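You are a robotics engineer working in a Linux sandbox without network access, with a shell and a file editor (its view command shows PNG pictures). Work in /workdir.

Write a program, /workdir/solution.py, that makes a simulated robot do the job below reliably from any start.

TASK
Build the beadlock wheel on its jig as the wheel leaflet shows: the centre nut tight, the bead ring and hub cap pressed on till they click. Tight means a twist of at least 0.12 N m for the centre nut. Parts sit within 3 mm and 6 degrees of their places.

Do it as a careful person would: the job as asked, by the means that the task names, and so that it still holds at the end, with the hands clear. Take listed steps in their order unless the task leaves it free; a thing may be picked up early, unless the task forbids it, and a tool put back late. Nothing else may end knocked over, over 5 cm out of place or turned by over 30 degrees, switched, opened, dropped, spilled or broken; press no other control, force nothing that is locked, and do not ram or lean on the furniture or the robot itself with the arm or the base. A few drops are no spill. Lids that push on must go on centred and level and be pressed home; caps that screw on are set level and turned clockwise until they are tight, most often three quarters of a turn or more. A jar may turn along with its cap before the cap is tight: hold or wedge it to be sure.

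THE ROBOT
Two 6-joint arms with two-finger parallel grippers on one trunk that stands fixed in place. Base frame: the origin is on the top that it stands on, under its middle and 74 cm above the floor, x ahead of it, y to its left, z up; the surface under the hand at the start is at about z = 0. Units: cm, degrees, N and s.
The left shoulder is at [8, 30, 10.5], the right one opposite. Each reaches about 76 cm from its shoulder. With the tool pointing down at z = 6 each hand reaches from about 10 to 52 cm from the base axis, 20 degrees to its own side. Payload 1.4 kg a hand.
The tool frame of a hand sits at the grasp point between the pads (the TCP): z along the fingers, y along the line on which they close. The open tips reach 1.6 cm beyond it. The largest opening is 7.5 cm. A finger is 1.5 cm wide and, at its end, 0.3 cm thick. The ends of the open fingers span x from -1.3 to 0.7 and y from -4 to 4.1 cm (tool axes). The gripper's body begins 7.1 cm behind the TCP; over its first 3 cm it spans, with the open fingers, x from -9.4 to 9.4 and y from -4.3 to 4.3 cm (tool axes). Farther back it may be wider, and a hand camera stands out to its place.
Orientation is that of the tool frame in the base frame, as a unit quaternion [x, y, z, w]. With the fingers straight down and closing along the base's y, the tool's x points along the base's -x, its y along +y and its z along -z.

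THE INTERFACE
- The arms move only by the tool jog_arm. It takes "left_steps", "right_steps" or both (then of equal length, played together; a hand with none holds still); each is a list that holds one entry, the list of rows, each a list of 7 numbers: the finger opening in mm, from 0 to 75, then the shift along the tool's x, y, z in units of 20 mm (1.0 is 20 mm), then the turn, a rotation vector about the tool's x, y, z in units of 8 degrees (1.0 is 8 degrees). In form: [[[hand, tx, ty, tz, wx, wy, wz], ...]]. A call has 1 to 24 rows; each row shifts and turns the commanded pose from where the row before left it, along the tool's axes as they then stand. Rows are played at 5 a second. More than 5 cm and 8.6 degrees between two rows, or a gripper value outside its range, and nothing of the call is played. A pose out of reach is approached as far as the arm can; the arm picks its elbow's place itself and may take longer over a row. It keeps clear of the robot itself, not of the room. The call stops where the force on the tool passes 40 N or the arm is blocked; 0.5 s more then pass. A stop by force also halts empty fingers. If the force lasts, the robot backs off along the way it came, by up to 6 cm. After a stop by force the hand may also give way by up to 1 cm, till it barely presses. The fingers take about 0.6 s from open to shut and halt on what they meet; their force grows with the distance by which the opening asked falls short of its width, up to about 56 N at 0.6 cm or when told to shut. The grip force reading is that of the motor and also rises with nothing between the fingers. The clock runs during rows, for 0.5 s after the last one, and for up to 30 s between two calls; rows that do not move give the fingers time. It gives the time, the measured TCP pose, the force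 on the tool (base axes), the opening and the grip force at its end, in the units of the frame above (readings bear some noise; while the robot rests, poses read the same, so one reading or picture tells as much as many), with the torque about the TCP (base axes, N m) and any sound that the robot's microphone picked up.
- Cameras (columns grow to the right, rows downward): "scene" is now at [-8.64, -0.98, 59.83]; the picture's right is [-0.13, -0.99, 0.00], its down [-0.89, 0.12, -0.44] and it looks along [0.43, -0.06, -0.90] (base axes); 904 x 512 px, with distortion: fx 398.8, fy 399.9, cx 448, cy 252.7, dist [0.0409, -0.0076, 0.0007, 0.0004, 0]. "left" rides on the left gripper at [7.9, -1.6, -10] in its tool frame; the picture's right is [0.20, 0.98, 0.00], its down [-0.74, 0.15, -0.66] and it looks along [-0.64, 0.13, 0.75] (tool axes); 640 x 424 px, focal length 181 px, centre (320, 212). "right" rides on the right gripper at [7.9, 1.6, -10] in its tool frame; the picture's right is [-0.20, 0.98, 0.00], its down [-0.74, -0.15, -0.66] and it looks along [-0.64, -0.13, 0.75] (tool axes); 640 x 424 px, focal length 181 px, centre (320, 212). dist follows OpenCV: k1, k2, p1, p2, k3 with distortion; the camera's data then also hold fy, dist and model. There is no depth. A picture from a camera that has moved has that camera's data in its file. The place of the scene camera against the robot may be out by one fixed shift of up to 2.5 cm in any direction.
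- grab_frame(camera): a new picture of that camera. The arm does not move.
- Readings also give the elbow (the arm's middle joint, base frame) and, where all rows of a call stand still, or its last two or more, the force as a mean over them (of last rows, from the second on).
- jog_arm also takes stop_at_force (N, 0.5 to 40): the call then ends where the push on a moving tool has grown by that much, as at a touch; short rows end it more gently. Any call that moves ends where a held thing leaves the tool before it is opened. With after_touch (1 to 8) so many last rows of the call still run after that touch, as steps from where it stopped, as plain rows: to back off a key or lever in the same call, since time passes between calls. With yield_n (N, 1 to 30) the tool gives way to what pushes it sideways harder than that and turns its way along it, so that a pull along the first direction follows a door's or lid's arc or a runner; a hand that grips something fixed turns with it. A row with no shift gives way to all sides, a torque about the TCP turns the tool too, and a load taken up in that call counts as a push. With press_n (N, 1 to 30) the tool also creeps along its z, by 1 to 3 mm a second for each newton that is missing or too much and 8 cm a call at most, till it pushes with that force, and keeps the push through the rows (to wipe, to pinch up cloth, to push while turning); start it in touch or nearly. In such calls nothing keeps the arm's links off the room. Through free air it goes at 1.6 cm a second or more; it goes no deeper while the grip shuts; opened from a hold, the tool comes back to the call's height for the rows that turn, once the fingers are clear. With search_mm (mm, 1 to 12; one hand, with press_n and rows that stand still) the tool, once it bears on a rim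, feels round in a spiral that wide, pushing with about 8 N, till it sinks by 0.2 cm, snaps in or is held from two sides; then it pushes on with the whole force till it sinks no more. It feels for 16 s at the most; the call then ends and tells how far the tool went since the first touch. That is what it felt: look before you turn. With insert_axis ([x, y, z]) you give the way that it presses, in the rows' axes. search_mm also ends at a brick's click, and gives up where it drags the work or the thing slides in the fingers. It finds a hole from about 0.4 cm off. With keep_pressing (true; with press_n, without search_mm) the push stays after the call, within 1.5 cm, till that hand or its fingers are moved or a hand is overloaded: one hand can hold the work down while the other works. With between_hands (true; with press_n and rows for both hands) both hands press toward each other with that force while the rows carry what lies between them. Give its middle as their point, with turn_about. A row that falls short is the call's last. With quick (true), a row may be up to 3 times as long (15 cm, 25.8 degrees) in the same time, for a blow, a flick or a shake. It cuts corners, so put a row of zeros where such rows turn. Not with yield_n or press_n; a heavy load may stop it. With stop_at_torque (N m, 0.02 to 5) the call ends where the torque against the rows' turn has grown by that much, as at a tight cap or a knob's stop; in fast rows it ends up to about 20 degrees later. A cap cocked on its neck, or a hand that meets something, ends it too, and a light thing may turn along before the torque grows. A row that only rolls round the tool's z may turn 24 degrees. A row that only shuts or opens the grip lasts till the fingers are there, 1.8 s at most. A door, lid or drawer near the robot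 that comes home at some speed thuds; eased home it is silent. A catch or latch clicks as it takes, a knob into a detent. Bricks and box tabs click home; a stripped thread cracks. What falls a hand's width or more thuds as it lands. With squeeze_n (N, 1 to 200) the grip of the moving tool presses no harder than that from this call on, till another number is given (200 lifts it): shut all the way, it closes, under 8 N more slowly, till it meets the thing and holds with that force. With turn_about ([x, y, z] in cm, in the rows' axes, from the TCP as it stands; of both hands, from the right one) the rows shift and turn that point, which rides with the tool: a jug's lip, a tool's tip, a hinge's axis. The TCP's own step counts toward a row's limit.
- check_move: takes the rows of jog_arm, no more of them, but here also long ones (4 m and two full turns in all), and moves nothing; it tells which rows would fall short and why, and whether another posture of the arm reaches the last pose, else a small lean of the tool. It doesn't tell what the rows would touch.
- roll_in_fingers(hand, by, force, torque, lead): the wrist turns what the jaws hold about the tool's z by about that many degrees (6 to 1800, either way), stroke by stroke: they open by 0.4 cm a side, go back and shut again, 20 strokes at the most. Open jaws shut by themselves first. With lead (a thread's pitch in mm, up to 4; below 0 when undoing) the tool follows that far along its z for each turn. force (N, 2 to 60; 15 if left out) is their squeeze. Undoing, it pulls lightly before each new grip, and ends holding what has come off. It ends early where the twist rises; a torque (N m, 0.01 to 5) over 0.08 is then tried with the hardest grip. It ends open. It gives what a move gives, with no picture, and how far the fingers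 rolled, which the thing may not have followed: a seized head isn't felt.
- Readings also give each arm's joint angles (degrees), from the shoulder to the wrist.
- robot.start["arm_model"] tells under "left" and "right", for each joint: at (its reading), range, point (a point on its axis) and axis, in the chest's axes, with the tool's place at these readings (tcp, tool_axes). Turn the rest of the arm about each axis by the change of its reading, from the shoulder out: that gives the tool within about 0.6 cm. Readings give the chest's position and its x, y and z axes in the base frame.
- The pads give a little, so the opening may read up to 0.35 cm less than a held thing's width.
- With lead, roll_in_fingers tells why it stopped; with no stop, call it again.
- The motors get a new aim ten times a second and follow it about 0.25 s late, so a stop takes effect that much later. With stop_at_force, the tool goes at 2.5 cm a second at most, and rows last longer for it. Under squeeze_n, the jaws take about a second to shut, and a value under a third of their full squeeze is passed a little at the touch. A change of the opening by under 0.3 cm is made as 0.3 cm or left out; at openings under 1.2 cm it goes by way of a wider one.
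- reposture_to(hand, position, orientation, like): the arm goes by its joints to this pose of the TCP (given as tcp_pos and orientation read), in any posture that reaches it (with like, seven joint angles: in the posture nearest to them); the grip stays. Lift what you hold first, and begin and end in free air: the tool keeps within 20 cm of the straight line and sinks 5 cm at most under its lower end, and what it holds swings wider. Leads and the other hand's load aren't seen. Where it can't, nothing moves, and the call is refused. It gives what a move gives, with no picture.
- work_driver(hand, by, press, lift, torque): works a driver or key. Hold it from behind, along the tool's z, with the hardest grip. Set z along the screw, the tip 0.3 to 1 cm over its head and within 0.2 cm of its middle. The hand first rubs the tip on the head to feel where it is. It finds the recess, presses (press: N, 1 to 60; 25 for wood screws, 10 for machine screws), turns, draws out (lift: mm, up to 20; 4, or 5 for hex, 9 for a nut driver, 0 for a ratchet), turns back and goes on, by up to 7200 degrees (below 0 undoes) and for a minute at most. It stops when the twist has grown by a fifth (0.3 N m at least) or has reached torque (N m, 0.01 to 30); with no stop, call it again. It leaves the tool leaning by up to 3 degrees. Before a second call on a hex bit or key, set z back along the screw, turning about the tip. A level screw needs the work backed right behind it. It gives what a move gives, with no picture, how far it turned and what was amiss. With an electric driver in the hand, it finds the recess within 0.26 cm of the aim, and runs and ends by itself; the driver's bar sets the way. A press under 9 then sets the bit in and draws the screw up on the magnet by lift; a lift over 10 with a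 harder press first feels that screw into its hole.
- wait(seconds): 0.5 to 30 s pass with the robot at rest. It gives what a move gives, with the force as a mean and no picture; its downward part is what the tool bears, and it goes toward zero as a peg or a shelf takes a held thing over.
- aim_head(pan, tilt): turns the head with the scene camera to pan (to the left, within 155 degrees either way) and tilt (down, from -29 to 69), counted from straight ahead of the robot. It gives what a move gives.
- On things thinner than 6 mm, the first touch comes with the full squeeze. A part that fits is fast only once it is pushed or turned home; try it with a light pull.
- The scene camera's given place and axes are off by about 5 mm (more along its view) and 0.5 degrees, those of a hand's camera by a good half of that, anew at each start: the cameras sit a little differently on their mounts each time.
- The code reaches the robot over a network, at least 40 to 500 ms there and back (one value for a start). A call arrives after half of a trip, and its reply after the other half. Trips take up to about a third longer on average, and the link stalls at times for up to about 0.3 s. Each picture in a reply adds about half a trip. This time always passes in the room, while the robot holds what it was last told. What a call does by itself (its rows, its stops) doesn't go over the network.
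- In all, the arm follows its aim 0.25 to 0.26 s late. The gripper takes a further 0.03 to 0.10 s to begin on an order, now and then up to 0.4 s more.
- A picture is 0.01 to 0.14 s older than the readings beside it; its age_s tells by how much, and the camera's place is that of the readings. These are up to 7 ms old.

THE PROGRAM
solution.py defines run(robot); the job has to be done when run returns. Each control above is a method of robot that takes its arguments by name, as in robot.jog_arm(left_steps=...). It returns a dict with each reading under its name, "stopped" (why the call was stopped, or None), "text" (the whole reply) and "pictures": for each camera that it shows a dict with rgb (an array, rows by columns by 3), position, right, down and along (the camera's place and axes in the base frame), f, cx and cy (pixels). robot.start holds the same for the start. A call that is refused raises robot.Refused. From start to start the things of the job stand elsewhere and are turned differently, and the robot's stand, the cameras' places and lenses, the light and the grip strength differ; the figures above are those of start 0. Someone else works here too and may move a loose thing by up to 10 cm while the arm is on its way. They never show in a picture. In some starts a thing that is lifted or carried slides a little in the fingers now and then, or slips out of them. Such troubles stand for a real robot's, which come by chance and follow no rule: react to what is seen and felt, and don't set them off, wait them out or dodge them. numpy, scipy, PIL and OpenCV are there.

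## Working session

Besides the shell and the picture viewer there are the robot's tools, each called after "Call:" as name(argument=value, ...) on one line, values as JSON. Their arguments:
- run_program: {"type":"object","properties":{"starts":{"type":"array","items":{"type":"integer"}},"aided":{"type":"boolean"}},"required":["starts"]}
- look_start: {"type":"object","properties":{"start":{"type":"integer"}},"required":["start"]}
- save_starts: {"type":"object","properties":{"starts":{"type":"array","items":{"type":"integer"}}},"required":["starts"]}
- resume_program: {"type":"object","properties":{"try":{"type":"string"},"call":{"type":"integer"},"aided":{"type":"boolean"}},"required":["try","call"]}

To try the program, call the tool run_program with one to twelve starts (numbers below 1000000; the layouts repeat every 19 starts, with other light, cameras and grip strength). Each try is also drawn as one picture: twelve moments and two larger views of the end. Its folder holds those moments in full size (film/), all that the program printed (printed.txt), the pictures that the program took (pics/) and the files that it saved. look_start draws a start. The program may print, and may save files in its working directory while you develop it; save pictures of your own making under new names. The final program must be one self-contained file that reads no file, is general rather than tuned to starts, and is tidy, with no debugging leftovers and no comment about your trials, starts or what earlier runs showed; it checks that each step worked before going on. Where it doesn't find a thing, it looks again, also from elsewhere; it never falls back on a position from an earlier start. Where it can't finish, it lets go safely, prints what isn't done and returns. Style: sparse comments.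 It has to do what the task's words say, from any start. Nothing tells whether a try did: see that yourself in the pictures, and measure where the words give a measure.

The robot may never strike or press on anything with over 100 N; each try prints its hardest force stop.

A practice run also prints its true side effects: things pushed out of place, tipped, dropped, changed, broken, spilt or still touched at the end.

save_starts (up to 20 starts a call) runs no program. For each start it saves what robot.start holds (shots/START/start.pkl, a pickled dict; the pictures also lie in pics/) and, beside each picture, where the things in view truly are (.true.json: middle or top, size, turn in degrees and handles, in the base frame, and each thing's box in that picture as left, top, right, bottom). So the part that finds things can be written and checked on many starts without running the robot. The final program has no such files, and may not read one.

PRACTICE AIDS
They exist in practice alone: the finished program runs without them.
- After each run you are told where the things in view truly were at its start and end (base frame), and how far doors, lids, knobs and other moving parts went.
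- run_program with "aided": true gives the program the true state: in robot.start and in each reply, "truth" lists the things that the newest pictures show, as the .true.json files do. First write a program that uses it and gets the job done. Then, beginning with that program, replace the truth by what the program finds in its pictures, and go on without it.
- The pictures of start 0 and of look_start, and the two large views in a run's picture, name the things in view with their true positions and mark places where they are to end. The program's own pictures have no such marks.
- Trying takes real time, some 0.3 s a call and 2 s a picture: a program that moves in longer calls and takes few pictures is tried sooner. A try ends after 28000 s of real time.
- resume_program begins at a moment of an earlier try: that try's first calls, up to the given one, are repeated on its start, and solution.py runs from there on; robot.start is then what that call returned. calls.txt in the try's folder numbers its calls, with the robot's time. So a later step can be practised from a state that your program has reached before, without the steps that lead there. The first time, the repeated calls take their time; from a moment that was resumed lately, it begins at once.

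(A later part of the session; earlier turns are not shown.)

View /workdir/runs/060_start149/film.png

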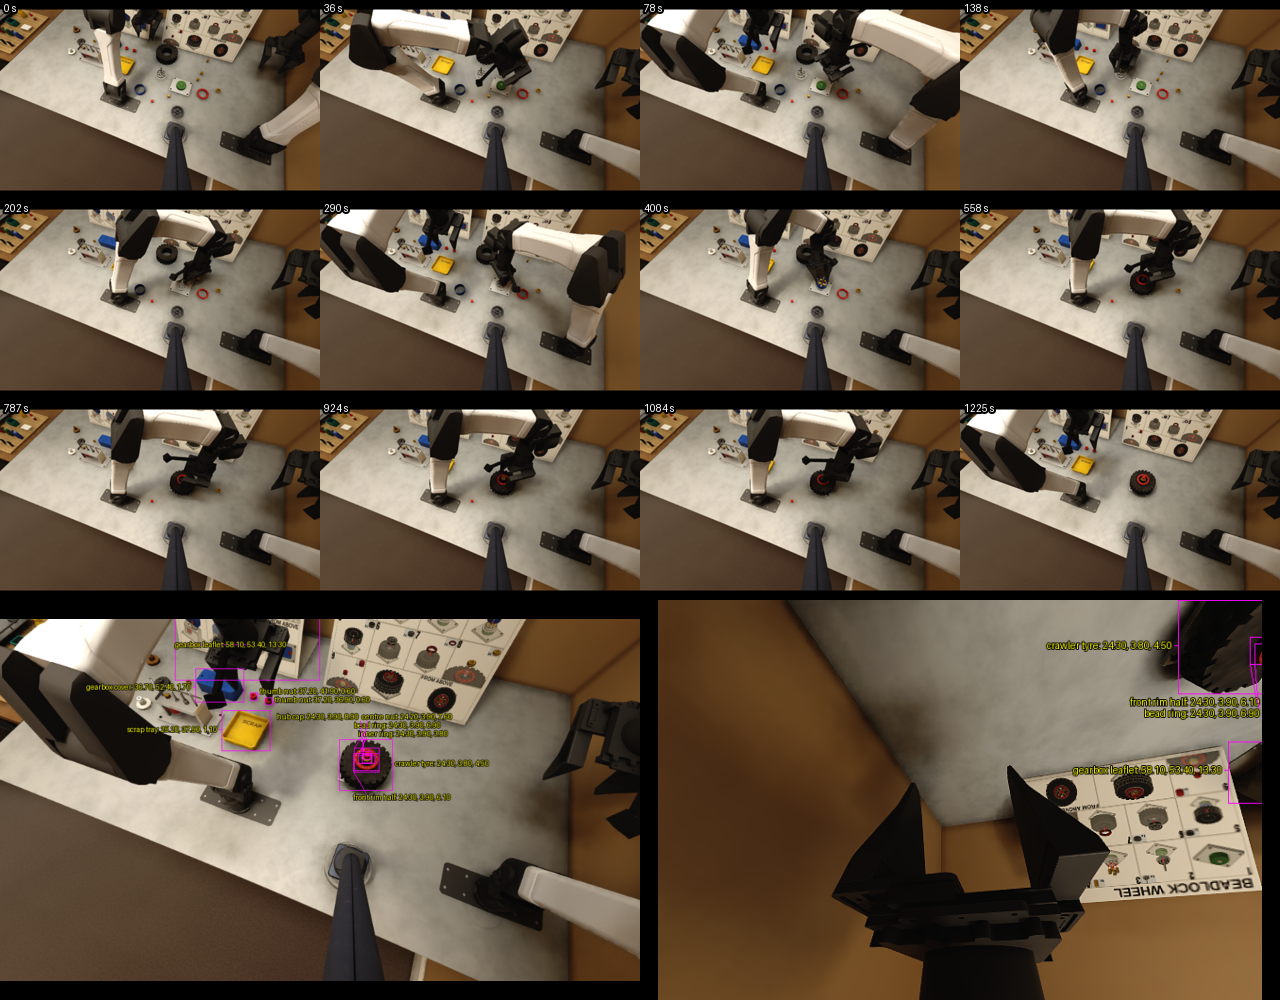

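```bash
cd /workdir && cmp solution.py /tmp/solution_059.py && echo same && wc -l solution.py && ls runs | tail -20 && ls runs/061_start187 && cat runs/061_start187/printed.txt | tail -40
```

```text
same
2039 solution.py
059_start144
059_start145
059_start146
059_start147
060_start148
060_start149
060_start150
060_start151
060_start152
060_start153
060_start154
060_start155
061_start156
061_start157
061_start158
061_start162
061_start175
061_start176
061_start177
061_start187
calls.txt
film
film.png
pics
printed.txt
solution.py
Trouble: stopped in row 15 (left hand): the held thing left the tool; the commanded pose is now the measured one.
Trouble: the rear rim half is not where it was.
Trouble: the rear rim half is not where it was.
Trouble: the rear rim half is not where it was.
Trouble: the rear rim half is not where it was.
Trouble: the rear rim half is not where it was.
Trouble: the rear rim half is not where it was.
Trouble: the rear rim half is not where it was.
Trouble: the rear rim half is not where it was.
Not done: fit the rear rim half, fit the brass weight, fit the inner ring, fit the tyre, fit the front rim half, fit the bead ring, press the bead ring home, fit the centre nut, tighten the centre nut, fit the hub cap, press the hub cap home.
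```

View /workdir/runs/061_start187/film.png

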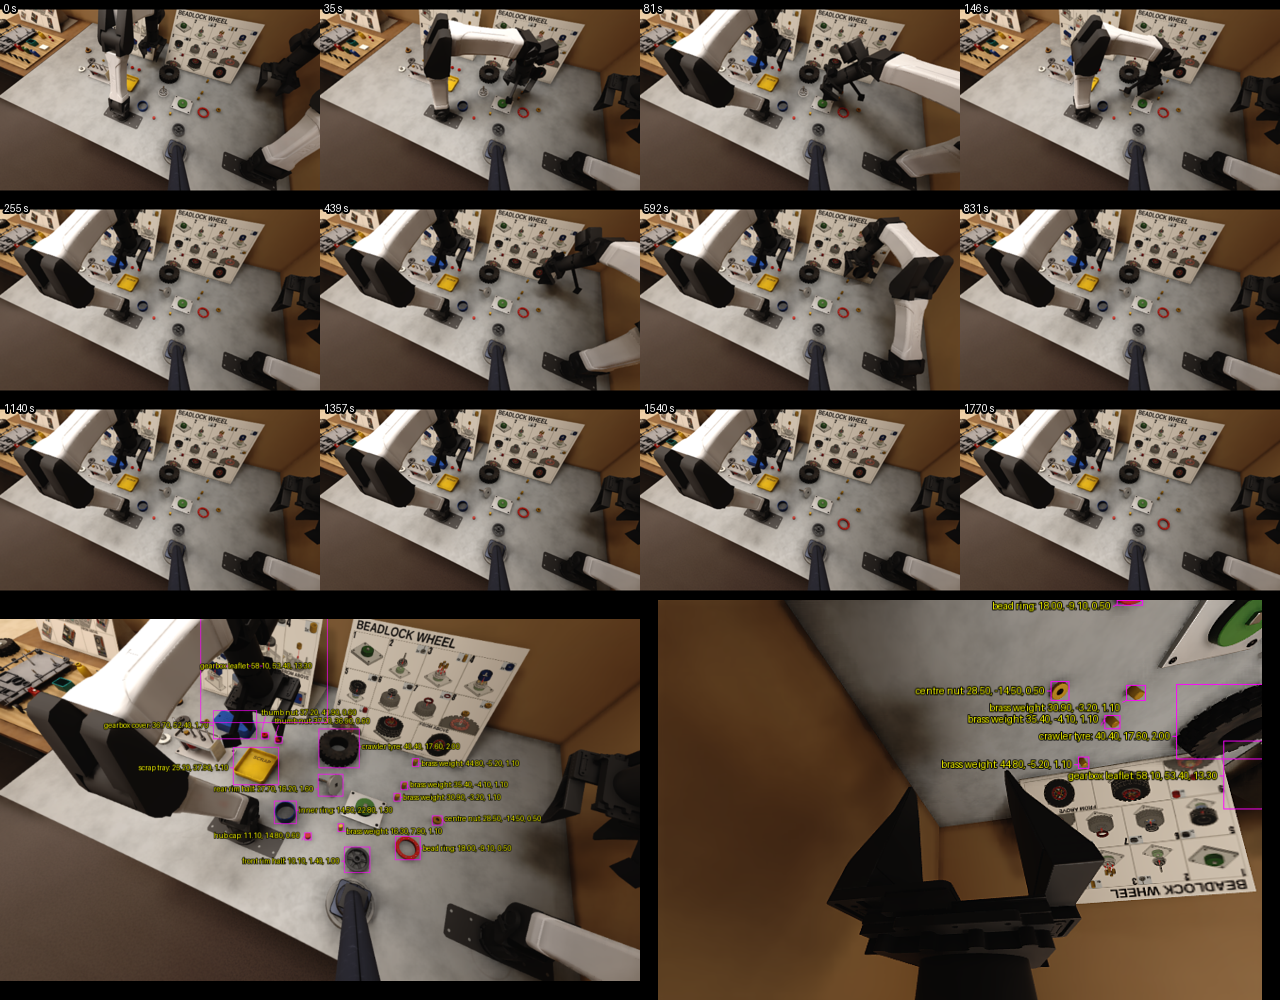

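```bash
cd /workdir; ls src; wc -l src/*.py; sed -n 1,110p runs/061_start187/calls.txt | cut -c1-200
```

```text
a_geometry.py
b_vision.py
c_arm.py
d_parts.py
e_room.py
f_calibration.py
g_bench.py
h_handling.py
i_fastening.py
j_job.py
   207 src/a_geometry.py
   149 src/b_vision.py
   259 src/c_arm.py
   338 src/d_parts.py
   148 src/e_room.py
   110 src/f_calibration.py
   332 src/g_bench.py
   322 src/h_handling.py
   129 src/i_fastening.py
    92 src/j_job.py
  2086 total
1 4.2 s jog_arm
2 8.4 s jog_arm
3 8.6 s grab_frame
4 14.1 s jog_arm
5 14.1 s grab_frame
6 18.2 s jog_arm
7 18.2 s grab_frame
8 21.7 s jog_arm
9 21.7 s grab_frame
10 24.8 s jog_arm
11 24.8 s grab_frame
12 28.4 s jog_arm
13 28.5 s grab_frame
14 31.7 s jog_arm
15 31.8 s grab_frame
16 35.4 s jog_arm
17 35.4 s grab_frame
18 38.3 s jog_arm
19 38.3 s grab_frame
20 42.9 s jog_arm
21 43.0 s grab_frame
22 46.4 s jog_arm
23 46.6 s grab_frame
24 54.5 s jog_arm
25 60.0 s jog_arm
26 60.8 s jog_arm
27 60.9 s grab_frame
28 66.3 s jog_arm
29 68.1 s jog_arm
30 68.2 s grab_frame
31 71.0 s jog_arm
32 71.1 s grab_frame
33 74.7 s jog_arm
34 74.8 s grab_frame
35 77.8 s jog_arm
36 77.9 s grab_frame
37 80.9 s jog_arm
38 81.0 s grab_frame
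39 84.4 s jog_arm
40 84.4 s grab_frame
41 87.8 s jog_arm
42 87.9 s grab_frame
43 91.3 s jog_arm
44 91.4 s grab_frame
45 96.6 s jog_arm
46 96.6 s grab_frame
47 107.5 s jog_arm
48 108.3 s jog_arm
49 130.0 s jog_arm
50 130.0 s grab_frame
51 131.9 s jog_arm
52 133.9 s jog_arm
53 135.9 s jog_arm
54 137.9 s jog_arm
55 138.6 s jog_arm
56 140.2 s jog_arm
57 140.2 s grab_frame
58 144.1 s jog_arm
59 144.9 s jog_arm
60 145.9 s jog_arm
61 146.7 s jog_arm
62 147.8 s jog_arm
63 150.4 s jog_arm
64 151.2 s jog_arm
65 152.5 s jog_arm
66 156.4 s jog_arm
67 156.5 s grab_frame
68 159.4 s jog_arm
69 159.4 s grab_frame
70 163.4 s jog_arm
71 163.4 s grab_frame
72 166.9 s jog_arm
73 167.0 s grab_frame
74 201.6 s jog_arm
75 201.6 s grab_frame
76 208.1 s jog_arm
77 208.9 s jog_arm
78 208.9 s grab_frame
79 212.5 s jog_arm
80 212.5 s grab_frame
81 215.6 s jog_arm
82 215.8 s grab_frame
83 219.2 s jog_arm
84 219.3 s grab_frame
85 254.7 s jog_arm
86 255.9 s jog_arm
87 261.3 s jog_arm
88 263.1 s jog_arm
89 263.1 s grab_frame
90 265.8 s jog_arm
91 265.9 s grab_frame
92 269.4 s jog_arm
93 269.4 s grab_frame
94 272.9 s jog_arm
95 273.0 s grab_frame
96 307.0 s jog_arm
97 310.6 s jog_arm
98 310.6 s grab_frame
99 316.2 s jog_arm
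100 318.4 s jog_arm
101 318.4 s grab_frame
102 321.9 s jog_arm
103 322.0 s grab_frame
104 327.5 s jog_arm
105 329.7 s jog_arm
106 329.7 s grab_frame
107 364.1 s jog_arm
108 369.6 s jog_arm
109 369.6 s grab_frame
110 373.2 s jog_arm
```

```bash
cd /workdir && ls runs/061_start187/pics | head -120 | tr '\n' ' '; ls runs/061_start187/film; cat dev/pics.py dev/full.py; cat build.sh resume.sh
```

```text
000_left.json 000_left.png 000_right.json 000_right.png 000_scene.json 000_scene.png 004_scene.json 004_scene.png 007_left.json 007_left.png 009_left.json 009_left.png 012_left.json 012_left.png 014_left.json 014_left.png 017_left.json 017_left.png 019_left.json 019_left.png 022_left.json 022_left.png 024_left.json 024_left.png 027_left.json 027_left.png 029_left.json 029_left.png 035_right.json 035_right.png 039_right.json 039_right.png 041_right.json 041_right.png 044_right.json 044_right.png 046_right.json 046_right.png 049_right.json 049_right.png 051_right.json 051_right.png 054_right.json 054_right.png 056_right.json 056_right.png 059_right.json 059_right.png 065_left.json 065_left.png 073_left.json 073_left.png 085_left.json 085_left.png 087_left.json 087_left.png 089_left.json 089_left.png 092_left.json 092_left.png 095_scene.json 095_scene.png 098_right.json 098_right.png 101_right.json 101_right.png 103_right.json 103_right.png 105_right.json 105_right.png 111_left.json 111_left.png 113_left.json 113_left.png 116_left.json 116_left.png 118_left.json 118_left.png 122_right.json 122_right.png 125_right.json 125_right.png 127_right.json 127_right.png 131_right.json 131_right.png 135_left.json 135_left.png 137_left.json 137_left.png 139_left.json 139_left.png 141_left.json 141_left.png 144_left.json 144_left.png 147_left.json 147_left.png 151_right.json 151_right.png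 154_right.json 154_right.png 156_right.json 156_right.png 158_right.json 158_right.png 161_scene.json 161_scene.png 163_left.json 163_left.png 165_left.json 165_left.png 167_left.json 167_left.png 169_left.json 169_left.png 173_right.json 173_right.png 176_right.json 176_right.png 00_0s.png
01_35s.png
02_81s.png
03_146s.png
04_255s.png
05_439s.png
06_592s.png
07_831s.png
08_1140s.png
09_1357s.png
10_1540s.png
11_1770s.png
"pics.py RUN lo hi: crops round the fingers of a final-build run"
import sys,glob,cv2,os,numpy as np
ims=[]
for f in sorted(glob.glob(f'/workdir/runs/{sys.argv[1]}/pics/*.png')):
    n=os.path.basename(f)
    if int(sys.argv[2])<=int(n[:3])<=int(sys.argv[3]) and 'scene' not in n:
        im=cv2.resize(cv2.imread(f)[92:292,220:420],(250,250),interpolation=cv2.INTER_CUBIC); im=(255*(im/255)**.7).astype('u1')
        cv2.putText(im,n[:5],(3,14),0,.45,(0,255,255),1); ims.append(im)
while len(ims)%6: ims.append(ims[0]*0)
cv2.imwrite('/workdir/v/a.png',np.vstack([np.hstack(ims[i:i+6]) for i in range(0,len(ims),6)]))
"full.py RUN lo hi [cols]: whole pictures of a final-build run"
import sys,glob,cv2,os,numpy as np
ims=[]; C=int(sys.argv[4]) if len(sys.argv)>4 else 3
for f in sorted(glob.glob(f'/workdir/runs/{sys.argv[1]}/pics/*.png')):
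    n=os.path.basename(f)
    if int(sys.argv[2])<=int(n[:3])<=int(sys.argv[3]) and 'scene' not in n:
        im=cv2.imread(f)[20:330,100:540]; im=(255*(im/255)**.7).astype('u1')
        cv2.putText(im,n[:5],(3,14),0,.45,(0,255,255),1); ims.append(im)
while len(ims)%C: ims.append(ims[0]*0)
cv2.imwrite('/workdir/v/a.png',np.vstack([np.hstack(ims[i:i+C]) for i in range(0,len(ims),C)]))
#!/bin/bash
# build.sh final | dev [experiment file]
cd /workdir
if [ "$1" = final ]; then cat src/*.py | grep -v '#dbg$' > solution.py
else cat src/*.py $2 dev/debug.py > solution.py; fi
python3 -c "import solution" && wc -l solution.py
#!/bin/bash
# resume.sh TRY CALL [exp]: dev build that resumes from a checkpoint
cd /workdir; python3 - "$@" <<'P'
import sys,pickle
d=pickle.load(open(f'runs/{sys.argv[1]}/dbg.pkl','rb')); c=int(sys.argv[2])
open('/tmp/res.py','w').write((open(sys.argv[3]).read() if len(sys.argv)>3 else '')+f"\nRESUME={d['states'][c]!r}\nRESUME_AT={c}\n")
P
./build.sh dev /tmp/res.py
```

```bash
cd /workdir/dev && python3 full.py 061_start187 65 118 3
```

```text
(no output)
```

View /workdir/v/a.png

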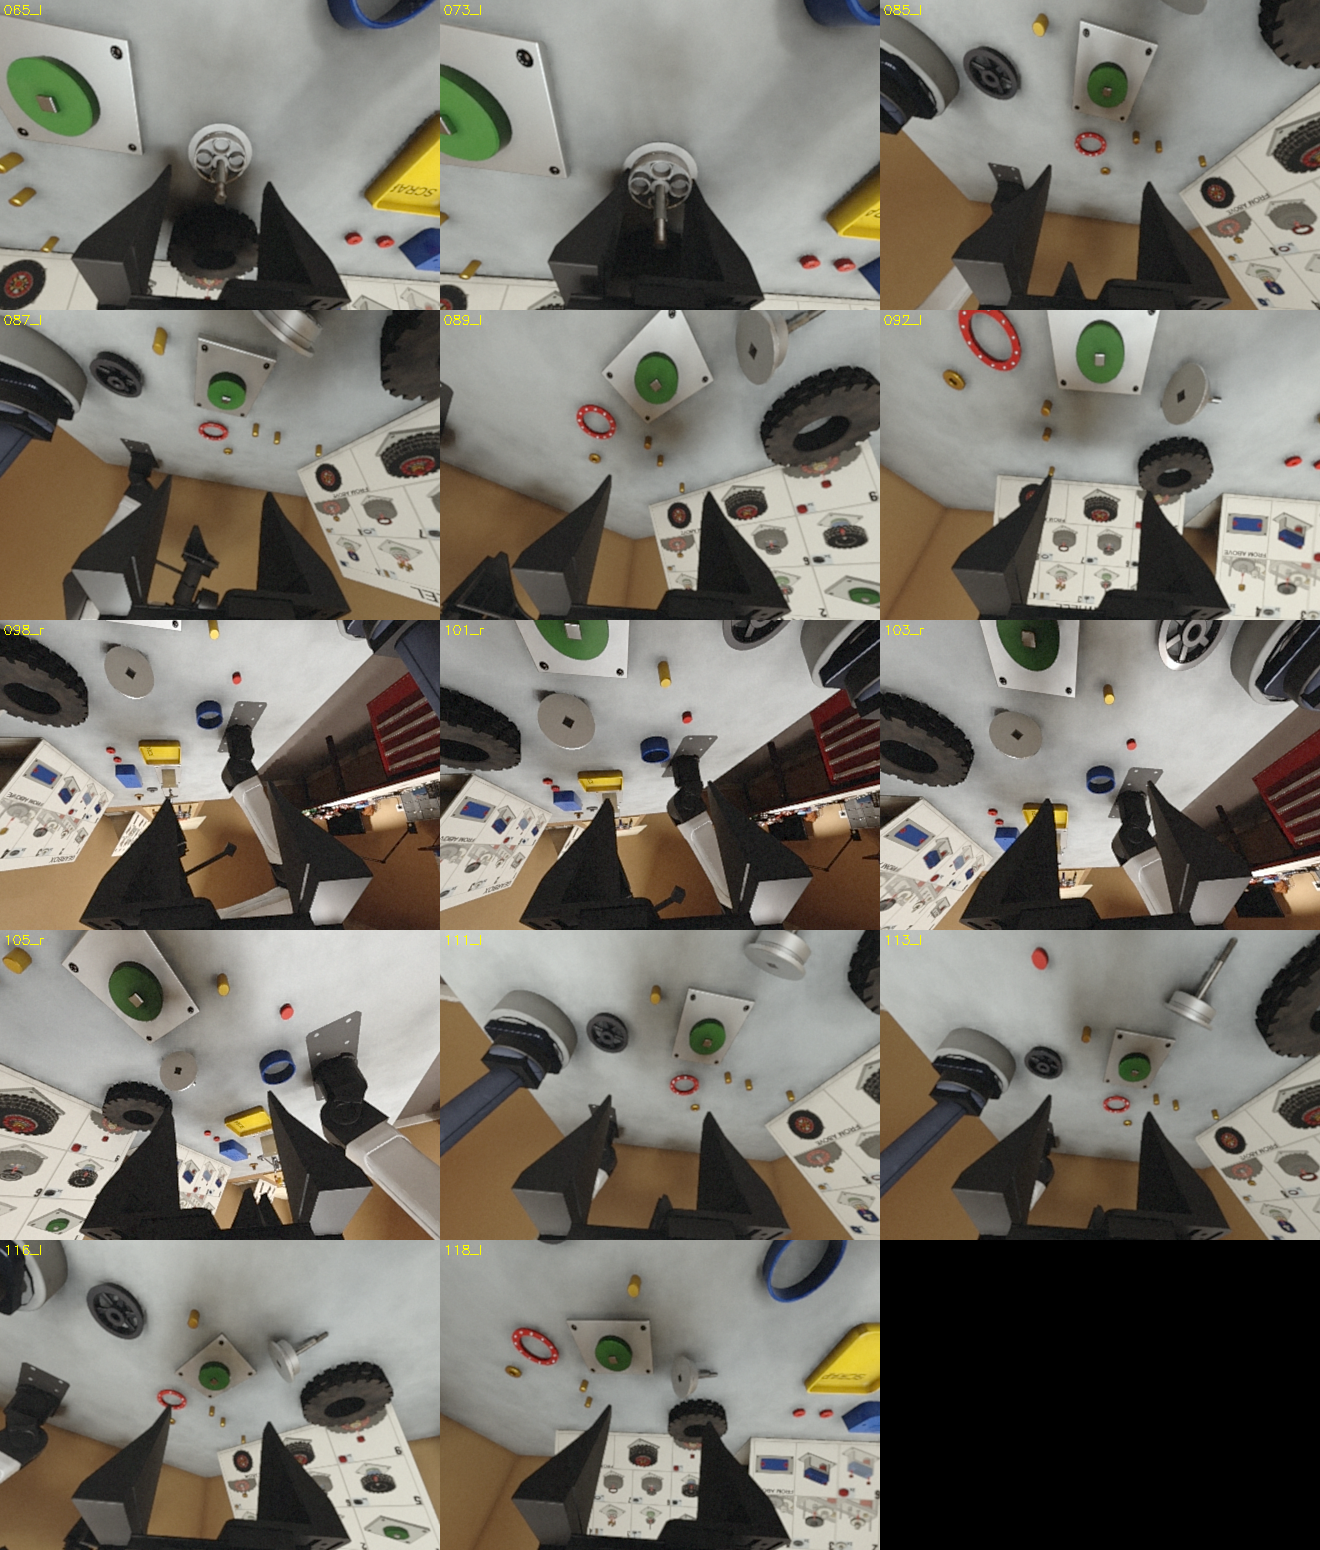

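```bash
cd /workdir && cat src/d_parts.py
```

```text
# ---------------------------------------------------------------- the wheel's parts

SCREWS = lattice((-3.4, 3.4), (-4.4, 4.4), [0.88])
POCKETS = compass(4, 45) * 1.49
JIG = Shape((0, 0, 0, 2.5, 0.8, 2.2), *[(x, y, 0, 0.37, 0.8, z) for x, y, z in SCREWS])
JIG_PLATE = Shape((0, 0, 0, 5.2, 0, 0.8), *[(x, y, 0, 0.9, 0, z) for x, y, z in SCREWS])


@dataclass(eq=False)
class Kind:
    name: str
    colour: str
    shape: Shape
    rim: tuple = ()         # radius and height of its clearest circle
    seat: float = 0         # height of its foot on the jig
    sink: float = 0         # how much lower it goes when it is fastened
    entry: float = 0        # how far above its seat it meets the first close fit
    width: float = 0        # as the fingers read it
    tips: float = 0         # height of the fingertips over its foot
    offset: tuple = (0, 0)  # of the fingers from its axis, along the tool's x and y
    period: float = 0       # the turn after which it looks the same, unless it is round
    recline: float = 90     # its tilt when it is set down on its side
    squeeze: float = 25
    count: int = 1

    @property
    def small(self):
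        return self.shape.radius < 1.5

    def reversed(self, pose):
        return pose @ frame(self.shape.height * UP, 180 * AHEAD)

    def righted(self, pose):
        """The same pose, counted right way up if both ends of the part are alike."""
        return self.reversed(pose) if pose[2, 2] < 0 and self in (WEIGHT, INNER, TYRE) else pose


REAR = Kind("rear rim half", "grey",
            Shape((0, 0, 0, 3, 0, 0.25), (0, 0, 2.23, 2.37, 0.25, 1.7), (0, 0, 0, 0.38, 1.7, 6.6),
                  (0, 0, 0, 2.3, 0.2, 0.7), *[(x, y, 0.65, 0.8, 0.7, 1.7) for x, y, _ in POCKETS]),
            rim=(2.3, 1.7), seat=2.2, entry=0.45, width=4.74, tips=0.62, period=90)
WEIGHT = Kind("brass weight", "brass", Shape((0, 0, 0, 0.6, 0.05, 2.15)),
              rim=(0.58, 2.2), seat=2.9, entry=1.0, width=1.1, tips=1.2, count=4)
INNER = Kind("inner ring", "blue", Shape((0, 0, 2.45, 2.65, 0, 2.6)),
             rim=(2.55, 2.6), seat=2.5, entry=1.45, width=5.3, tips=1.0)
TYRE = Kind("tyre", "black", Shape((0, 0, 3, 6, 0, 4), (0, 0, 2.75, 3.1, 0.3, 3.7)),
            rim=(5.7, 4), seat=2.5, entry=2.6, width=3.4, tips=2.8, offset=(0.35, 4.3), squeeze=42)
FRONT = Kind("front rim half", "black",
             Shape((0, 0, 2.38, 2.97, 1.55, 1.66), (0, 0, 2.38, 2.58, 0, 1.6), (0, 0, 0.5, 1, 0, 2)),
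             rim=(2.95, 1.6), seat=5.1, entry=3.7, width=1.9, tips=1.1, period=60, recline=76)
BEAD = Kind("bead ring", "red", Shape((0, 0, 2.03, 2.85, 0.3, 0.8), (0, 0, 2.03, 2.17, 0, 0.35)),
            rim=(2.8, 0.85), seat=6.74, sink=0.12, entry=0.3, width=5.7, tips=0.3, recline=64)
NUT = Kind("centre nut", "brass", Shape((0, 0, 0.43, 1, 0.3, 1), (0, 0, 0.4, 0.58, 0, 0.97)),
           rim=(0.98, 1), seat=7.8, sink=0.7, entry=1.0, width=2.0, tips=0.25)
CAP = Kind("hub cap", "red", Shape((0, 0, 0, 0.75, 0, 1.1)),
           rim=(0.73, 1.1), seat=8.25, entry=0.55, width=1.4, tips=0.25)
KINDS = REAR, WEIGHT, INNER, TYRE, FRONT, BEAD, NUT, CAP
WHEEL_TOP = BEAD.seat - BEAD.sink + BEAD.shape.height
THUMB_NUT = Kind("gearbox's thumb nut", "red", Shape((0, 0, 0.25, 0.9, 0, 1.2)))


@dataclass(eq=False)
class Thing:
    shape: Shape
    pose: np.ndarray

    @property
    def place(self):
        return self.pose[:3, 3]

    @property
    def middle(self):
        return apply(self.pose, self.shape.height / 2 * UP)

    @property
    def skin(self):
        return apply(self.pose, self.shape.skin)

    def distance(self, points):
        return self.shape.distance(apply(inverse(self.pose), points))

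    def hides(self, eye, points, shrink=0.02):
        back = inverse(self.pose)
        return self.shape.hides(apply(back, eye), apply(back, points), shrink)


class Part(Thing):
    def __init__(self, kind, pose):
        super().__init__(kind.shape, pose)
        self.kind, self.tried = kind, []
        self.lost = self.tumbled = False

    @property
    def toppled(self):
        return tilt_of(self.pose) > 55 and self.kind is not TYRE

    @property
    def perched(self):
        """A small part on top of the wheel hardly stands out."""
        return self.kind.small and self.middle[2] > 7.2

    @property
    def waist(self):
        """The centre of its widest circle, across which it is taken when it has toppled."""
        return apply(self.pose, self.shape.tubes[0, 4:].mean() * UP)

    @property
    def width(self):
        return 2 * self.shape.radius if self.toppled and not self.kind.small else self.kind.width

    def lose(self, why):
        self.lost = True
        return Failure(f"the {self.kind.name} {why}")


def turned_about_middle(kind, pose, turn):
    middle = frame(kind.shape.height / 2 * UP)
    return nudged(pose @ middle, turn=turn) @ inverse(middle)


def laid_flat(kind, pose):
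    """The nearest pose in which the part rests on the table."""
    lean = min(tilt_of(pose) - (0, kind.recline, 180), key=abs)
    pose = turned_about_middle(kind, pose, lean * unit(np.cross(pose[:3, 2], UP)))
    return kind.righted(nudged(pose, -min(Part(kind, pose).skin[:, 2].min(), pose[2, 3]) * UP))


# ---------------------------------------------------------------- finding the parts

def colour_overlap(view, kind, pose):
    """From 0 to 1: how well the patch of the part's colour matches its silhouette."""
    middle = apply(pose, kind.shape.height / 2 * UP)
    reach = 1.2 * np.hypot(kind.shape.radius, kind.shape.height / 2)
    across = np.linalg.svd([middle - view.eye])[2][::-1]
    points = middle + grid(reach, reach / 12) @ across
    mask = view.sample(view.project(points), view.colours[kind.colour])
    telling = view.shows(points) & (mask >= 0)
    inside, coloured = Part(kind, pose).hides(view.eye, 2 * points[telling] - view.eye), mask[telling] > 0.5
    either = inside if kind.colour in ("grey", "black") else inside | coloured
    return (inside & coloured).sum() / max(either.sum(), 60)


def likeness(view, kind, pose, by_colour=1.0):
    return view.support(kind.shape, pose) * (1 - by_colour + by_colour * colour_overlap(view, kind, pose))


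def match(view, kind, pose, reach, turns=(0,)):
    """The pose near the given one, at its level, where the part best fits the picture."""
    step = max(view.pixel_size(pose[:3, 3]), reach / 14)
    found = [view.search(kind.shape, pose @ frame(turn=turn * UP), grid(reach, step), 0.03) for turn in turns]
    pose = max(found, key=lambda pair: pair[1])[0]
    return view.search(kind.shape, pose, grid(step, step / 3))[0]


def refit(view, kind, expected, offsets, spread):
    """The part's pose and its likeness, if it is as expected or has moved by one of the offsets."""
    moved, _ = view.search(kind.shape, expected, offsets, 0.06)
    poses = [fit([view], kind.shape, start, spread)[0] for start in (expected, moved)]
    if not kind.small:
        poses.append(fit([view], kind.shape, moved, [0.3, 0.3, 0.3, 5, 5, 5], widest=9)[0])
    scores = [likeness(view, kind, pose, 1 if rank else 0.65) - 0.025 * rank for rank, pose in enumerate(poses)]
    best = np.argmax(scores) if max(scores) > 1.35 * scores[0] else 0
    return poses[best], scores[best]


def any_turn(kind):
    return np.arange(0, 90, 10) if kind is REAR else (0,)


def circle_places(view, kind, middle, level):
    """Places where the picture has a circle of the part's size and colour."""
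    step = 0.16
    radius, z = kind.rim
    xs, ys = np.arange(-4, middle[0] + 28, step), middle[1] + np.arange(-46, 40, step)
    points = np.stack(np.meshgrid(xs, ys, level + z, indexing="ij"), axis=-1)[:, :, 0]
    pixels = view.project(points)
    inside = ((pixels > 2) & (pixels < view.size - 3)).all(-1)
    shade = view.sample(pixels, np.sqrt(view.image.min(2) + 10))
    slope = cv2.Sobel(shade, -1, 0, 1) + 1j * cv2.Sobel(shade, -1, 1, 0)
    edges = inside * slope ** 2 / (np.abs(slope) ** 2 + 4)
    ticks = np.arange(-int(radius / step) - 2, int(radius / step) + 3) * step
    spokes = ticks[:, None] + 1j * ticks
    ring = np.exp(-((np.abs(spokes) - radius) / step) ** 2).astype(np.float32)
    kernel = ring * np.exp(2j * np.angle(spokes)) / ring.sum()
    response = cv2.filter2D(edges.real, -1, kernel.real) + cv2.filter2D(edges.imag, -1, kernel.imag)
    band = ((np.abs(spokes) < radius) & (np.abs(spokes) > radius - 0.5)).astype(np.float32)
    coloured = inside * view.sample(pixels, view.colours[kind.colour])
    response = (response + 0.1) * cv2.filter2D(coloured, -1, band / band.sum())
    peaks = (response == cv2.dilate(response, np.ones((11, 11)))) & (response > 0.06)
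    return points[peaks][np.argsort(-response[peaks])[:4]] - z * UP


def blob_places(view, kind, middle, level):
    """Places where the picture has a patch of about the part's size and colour."""
    _, _, stats, centres = cv2.connectedComponentsWithStats((view.colours[kind.colour] > 0).astype(np.uint8))
    places = view.on_level(centres[1:], level + kind.shape.height / 2) * (1, 1, 0) + level * UP
    least, most = (0.6, 9) if kind.small else (6, 32)
    return [place for place, area in zip(places, stats[1:, cv2.CC_STAT_AREA])
            if area > 12 and least < area * view.pixel_size(place) ** 2 < most and norm(place - middle) < 60]


def likely_places(view, kind, middle, level=0):
    finders = [blob_places] if kind.small else [circle_places] + [blob_places] * (kind in (INNER, FRONT))
    return [place for find in finders for place in find(view, kind, middle, level)]


def is_thumb_nut(view, pose):
    """The gearbox's thumb nuts look much like the hub cap."""
    nut = match(view, THUMB_NUT, frame(Part(CAP, pose).middle * (1, 1, 0)), 0.8)
    return likeness(view, THUMB_NUT, nut) > likeness(view, CAP, pose)


def is_lookalike(views, kind, pose):
    """The tyre's open mouth looks much like the front half, except that the inner ring shows in it."""
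    if kind is FRONT:
        return np.mean([colour_overlap(view, replace(FRONT, colour=INNER.colour), pose) for view in views]) > 0.045
    return kind is CAP and np.mean([is_thumb_nut(view, pose) for view in views]) > 0.4


def sightings(view, kind, middle):
    """Upright poses in which the picture may show the part, each with its likeness."""
    found = []
    for place in likely_places(view, kind, middle):
        pose = match(view, kind, frame(place), 0.5, any_turn(kind))
        score = likeness(view, kind, pose)
        if score > 0.12 and not (kind is CAP and is_thumb_nut(view, pose)):
            found.append((pose, score))
    return found


def tally(views, kind, middle):
    """The poses on which several pictures agree, each with its support."""
    groups = []
    for view in views:
        for pose, score in sightings(view, kind, middle):
            weight = score ** 2 / view.pixel_size(pose[:3, 3])
            group = next((group for group in groups if norm(group[0][0][:3, 3] - pose[:3, 3]) < 1), None)
            if group is None:
                groups.append([(pose, score, weight, view)])
            elif group[-1][3] is not view:
                group.append((pose, score, weight, view))
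    agreed = []
    for group in groups:
        poses, scores, weights, _ = zip(*group)
        if len(group) > 1:
            place = np.average([pose[:3, 3] for pose in poses], axis=0, weights=weights)
            support = np.mean(sorted(scores)[-3:]) * len(group) / (len(group) + 1)
            agreed.append((frame(place, poses[np.argmax(weights)][:3, :3]), support))
    return agreed


def spaced(poses, gap):
    kept = []
    for pose in poses:
        if all(norm(pose[:3, 3] - other[:3, 3]) > gap for other in kept):
            kept.append(pose)
    return kept


def locate(views, kind, guesses):
    """The poses near these guesses, at any tilt, in which the pictures show the part, each with its likeness."""
    def promise(pose):
        return sum(colour_overlap(view, kind, pose) * (0.1 + view.search(kind.shape, pose, grid(0.6, 0.12))[1])
                   for view in views)

    def mean_likeness(pose):
        return np.mean(sorted(likeness(view, kind, pose) for view in views)[-3:])

    def tipped(start, turns):
        for tip in (0 * UP, *turns):
            pose = turned_about_middle(kind, start, tip)
            pose = nudged(pose, max(-Part(kind, pose).skin[:, 2].min(), 0) * kind.small * UP)
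            pose, _ = fit(views, kind.shape, pose, [0.6, 0.6, 0.6, 12, 12, 12], widest=5 if kind.small else 12)
            pose = max((pose @ frame(turn=turn * UP) for turn in any_turn(kind)), key=mean_likeness)
            flat, _ = fit(views, kind.shape, laid_flat(kind, pose), [0.2, 0.2, 0, 0, 0, 8], widest=2)
            yield kind.righted(pose), 0.85 * mean_likeness(pose)
            yield flat, mean_likeness(flat)

    sideways = compass(12)[:12 if kind is NUT else 6 * kind.small]
    tips = [*compass(6) * 25, *sideways * 90] + [180 * AHEAD] * (kind is FRONT)
    found = []
    for guess in spaced(sorted(spaced(guesses, 0.4), key=promise, reverse=True), 1.4)[:4]:
        found += tipped(guess, tips)
    for phase in (30, 0) if found and not kind.small else ():
        best, score = max(found, key=lambda entry: entry[1])
        if score < 0.25:
            found += tipped(best, compass(6, phase) * 20)
    return found


def spoke_turn(view, pose):
    """The front half's pose, turned so that its x axis runs between two spokes."""
    spokes = compass(72)
    points = apply(pose, (spokes * np.linspace(1.2, 2.1, 7)[:, None, None] + 0.9 * UP).reshape(-1, 3))
    seen = view.behind([Thing(FRONT.shape, pose)]).shows(points)
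    shade = np.log(view.sample(view.project(points)).mean(1) + 10)
    wave = np.tile(np.exp(6j * np.radians(heading(spokes.T))), 7)
    phase = np.angle(((shade - np.average(shade, weights=seen + 1e-9)) * seen) @ wave, deg=True)
    return pose @ frame(turn=phase / 6 * UP)


def pinpoint(view, kind, pose, reach):
    """The part's exact pose on the table from a close picture, and its likeness."""
    pose = match(view, kind, pose, reach, any_turn(kind))
    pose, _ = fit([view], kind.shape, pose, [0.15, 0.15, 0, 0, 0, 5 * (kind is REAR)])
    return spoke_turn(view, pose) if kind is FRONT else pose, likeness(view, kind, pose, 0.65)


def shows_top(view, kind, pose):
    """Whether the end that faces the camera, the top in this pose, truly is the top."""
    def shades(radius):
        return np.log(view.sample(view.project(apply(pose, compass(96) * radius + kind.rim[1] * UP))) + 10)

    if kind is BEAD:
        twelve_bolts = abs(np.fft.fft(shades(2.45) @ (-1, 1, 0))[12]) / 48
        return twelve_bolts > 0.07
    if kind is CAP:
        hole = (shades(0.58) - shades(0.28))[:, 0].mean()
        return hole < 0.3
    pose, _ = pinpoint(view, kind, pose, 0.3)
    near_side = compass(96) @ unit(apply(inverse(pose), view.eye) * (1, 1, 0)) > 0.75
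    profile = np.array([shades(radius)[near_side, 0].mean() for radius in np.arange(0.4, 0.96, 0.05)])
    dark_collar = (bridged(profile) - profile).max()
    note('  collar', dark_collar)  #dbg
    return dark_collar < 0.04


def right_way_round(views, kind, pose):
    """The pose or its reverse, for the parts whose two ends have much the same outline."""
    votes = 0
    for view, (vote, end) in itertools.product(views, ((1, pose), (-1, kind.reversed(pose)))):
        in_sight = view.shows(apply(end, compass(24) * kind.rim[0] + kind.rim[1] * UP)).mean() > 0.7
        telling = 0.5 < unit(view.eye - end[:3, 3]) @ end[:3, 2] <= {BEAD: 1, NUT: 0.89, CAP: 1}.get(kind, 0)
        if in_sight and telling:
            votes += vote if shows_top(view, kind, end) else -vote
    return pose if votes >= 0 else kind.reversed(pose)
```

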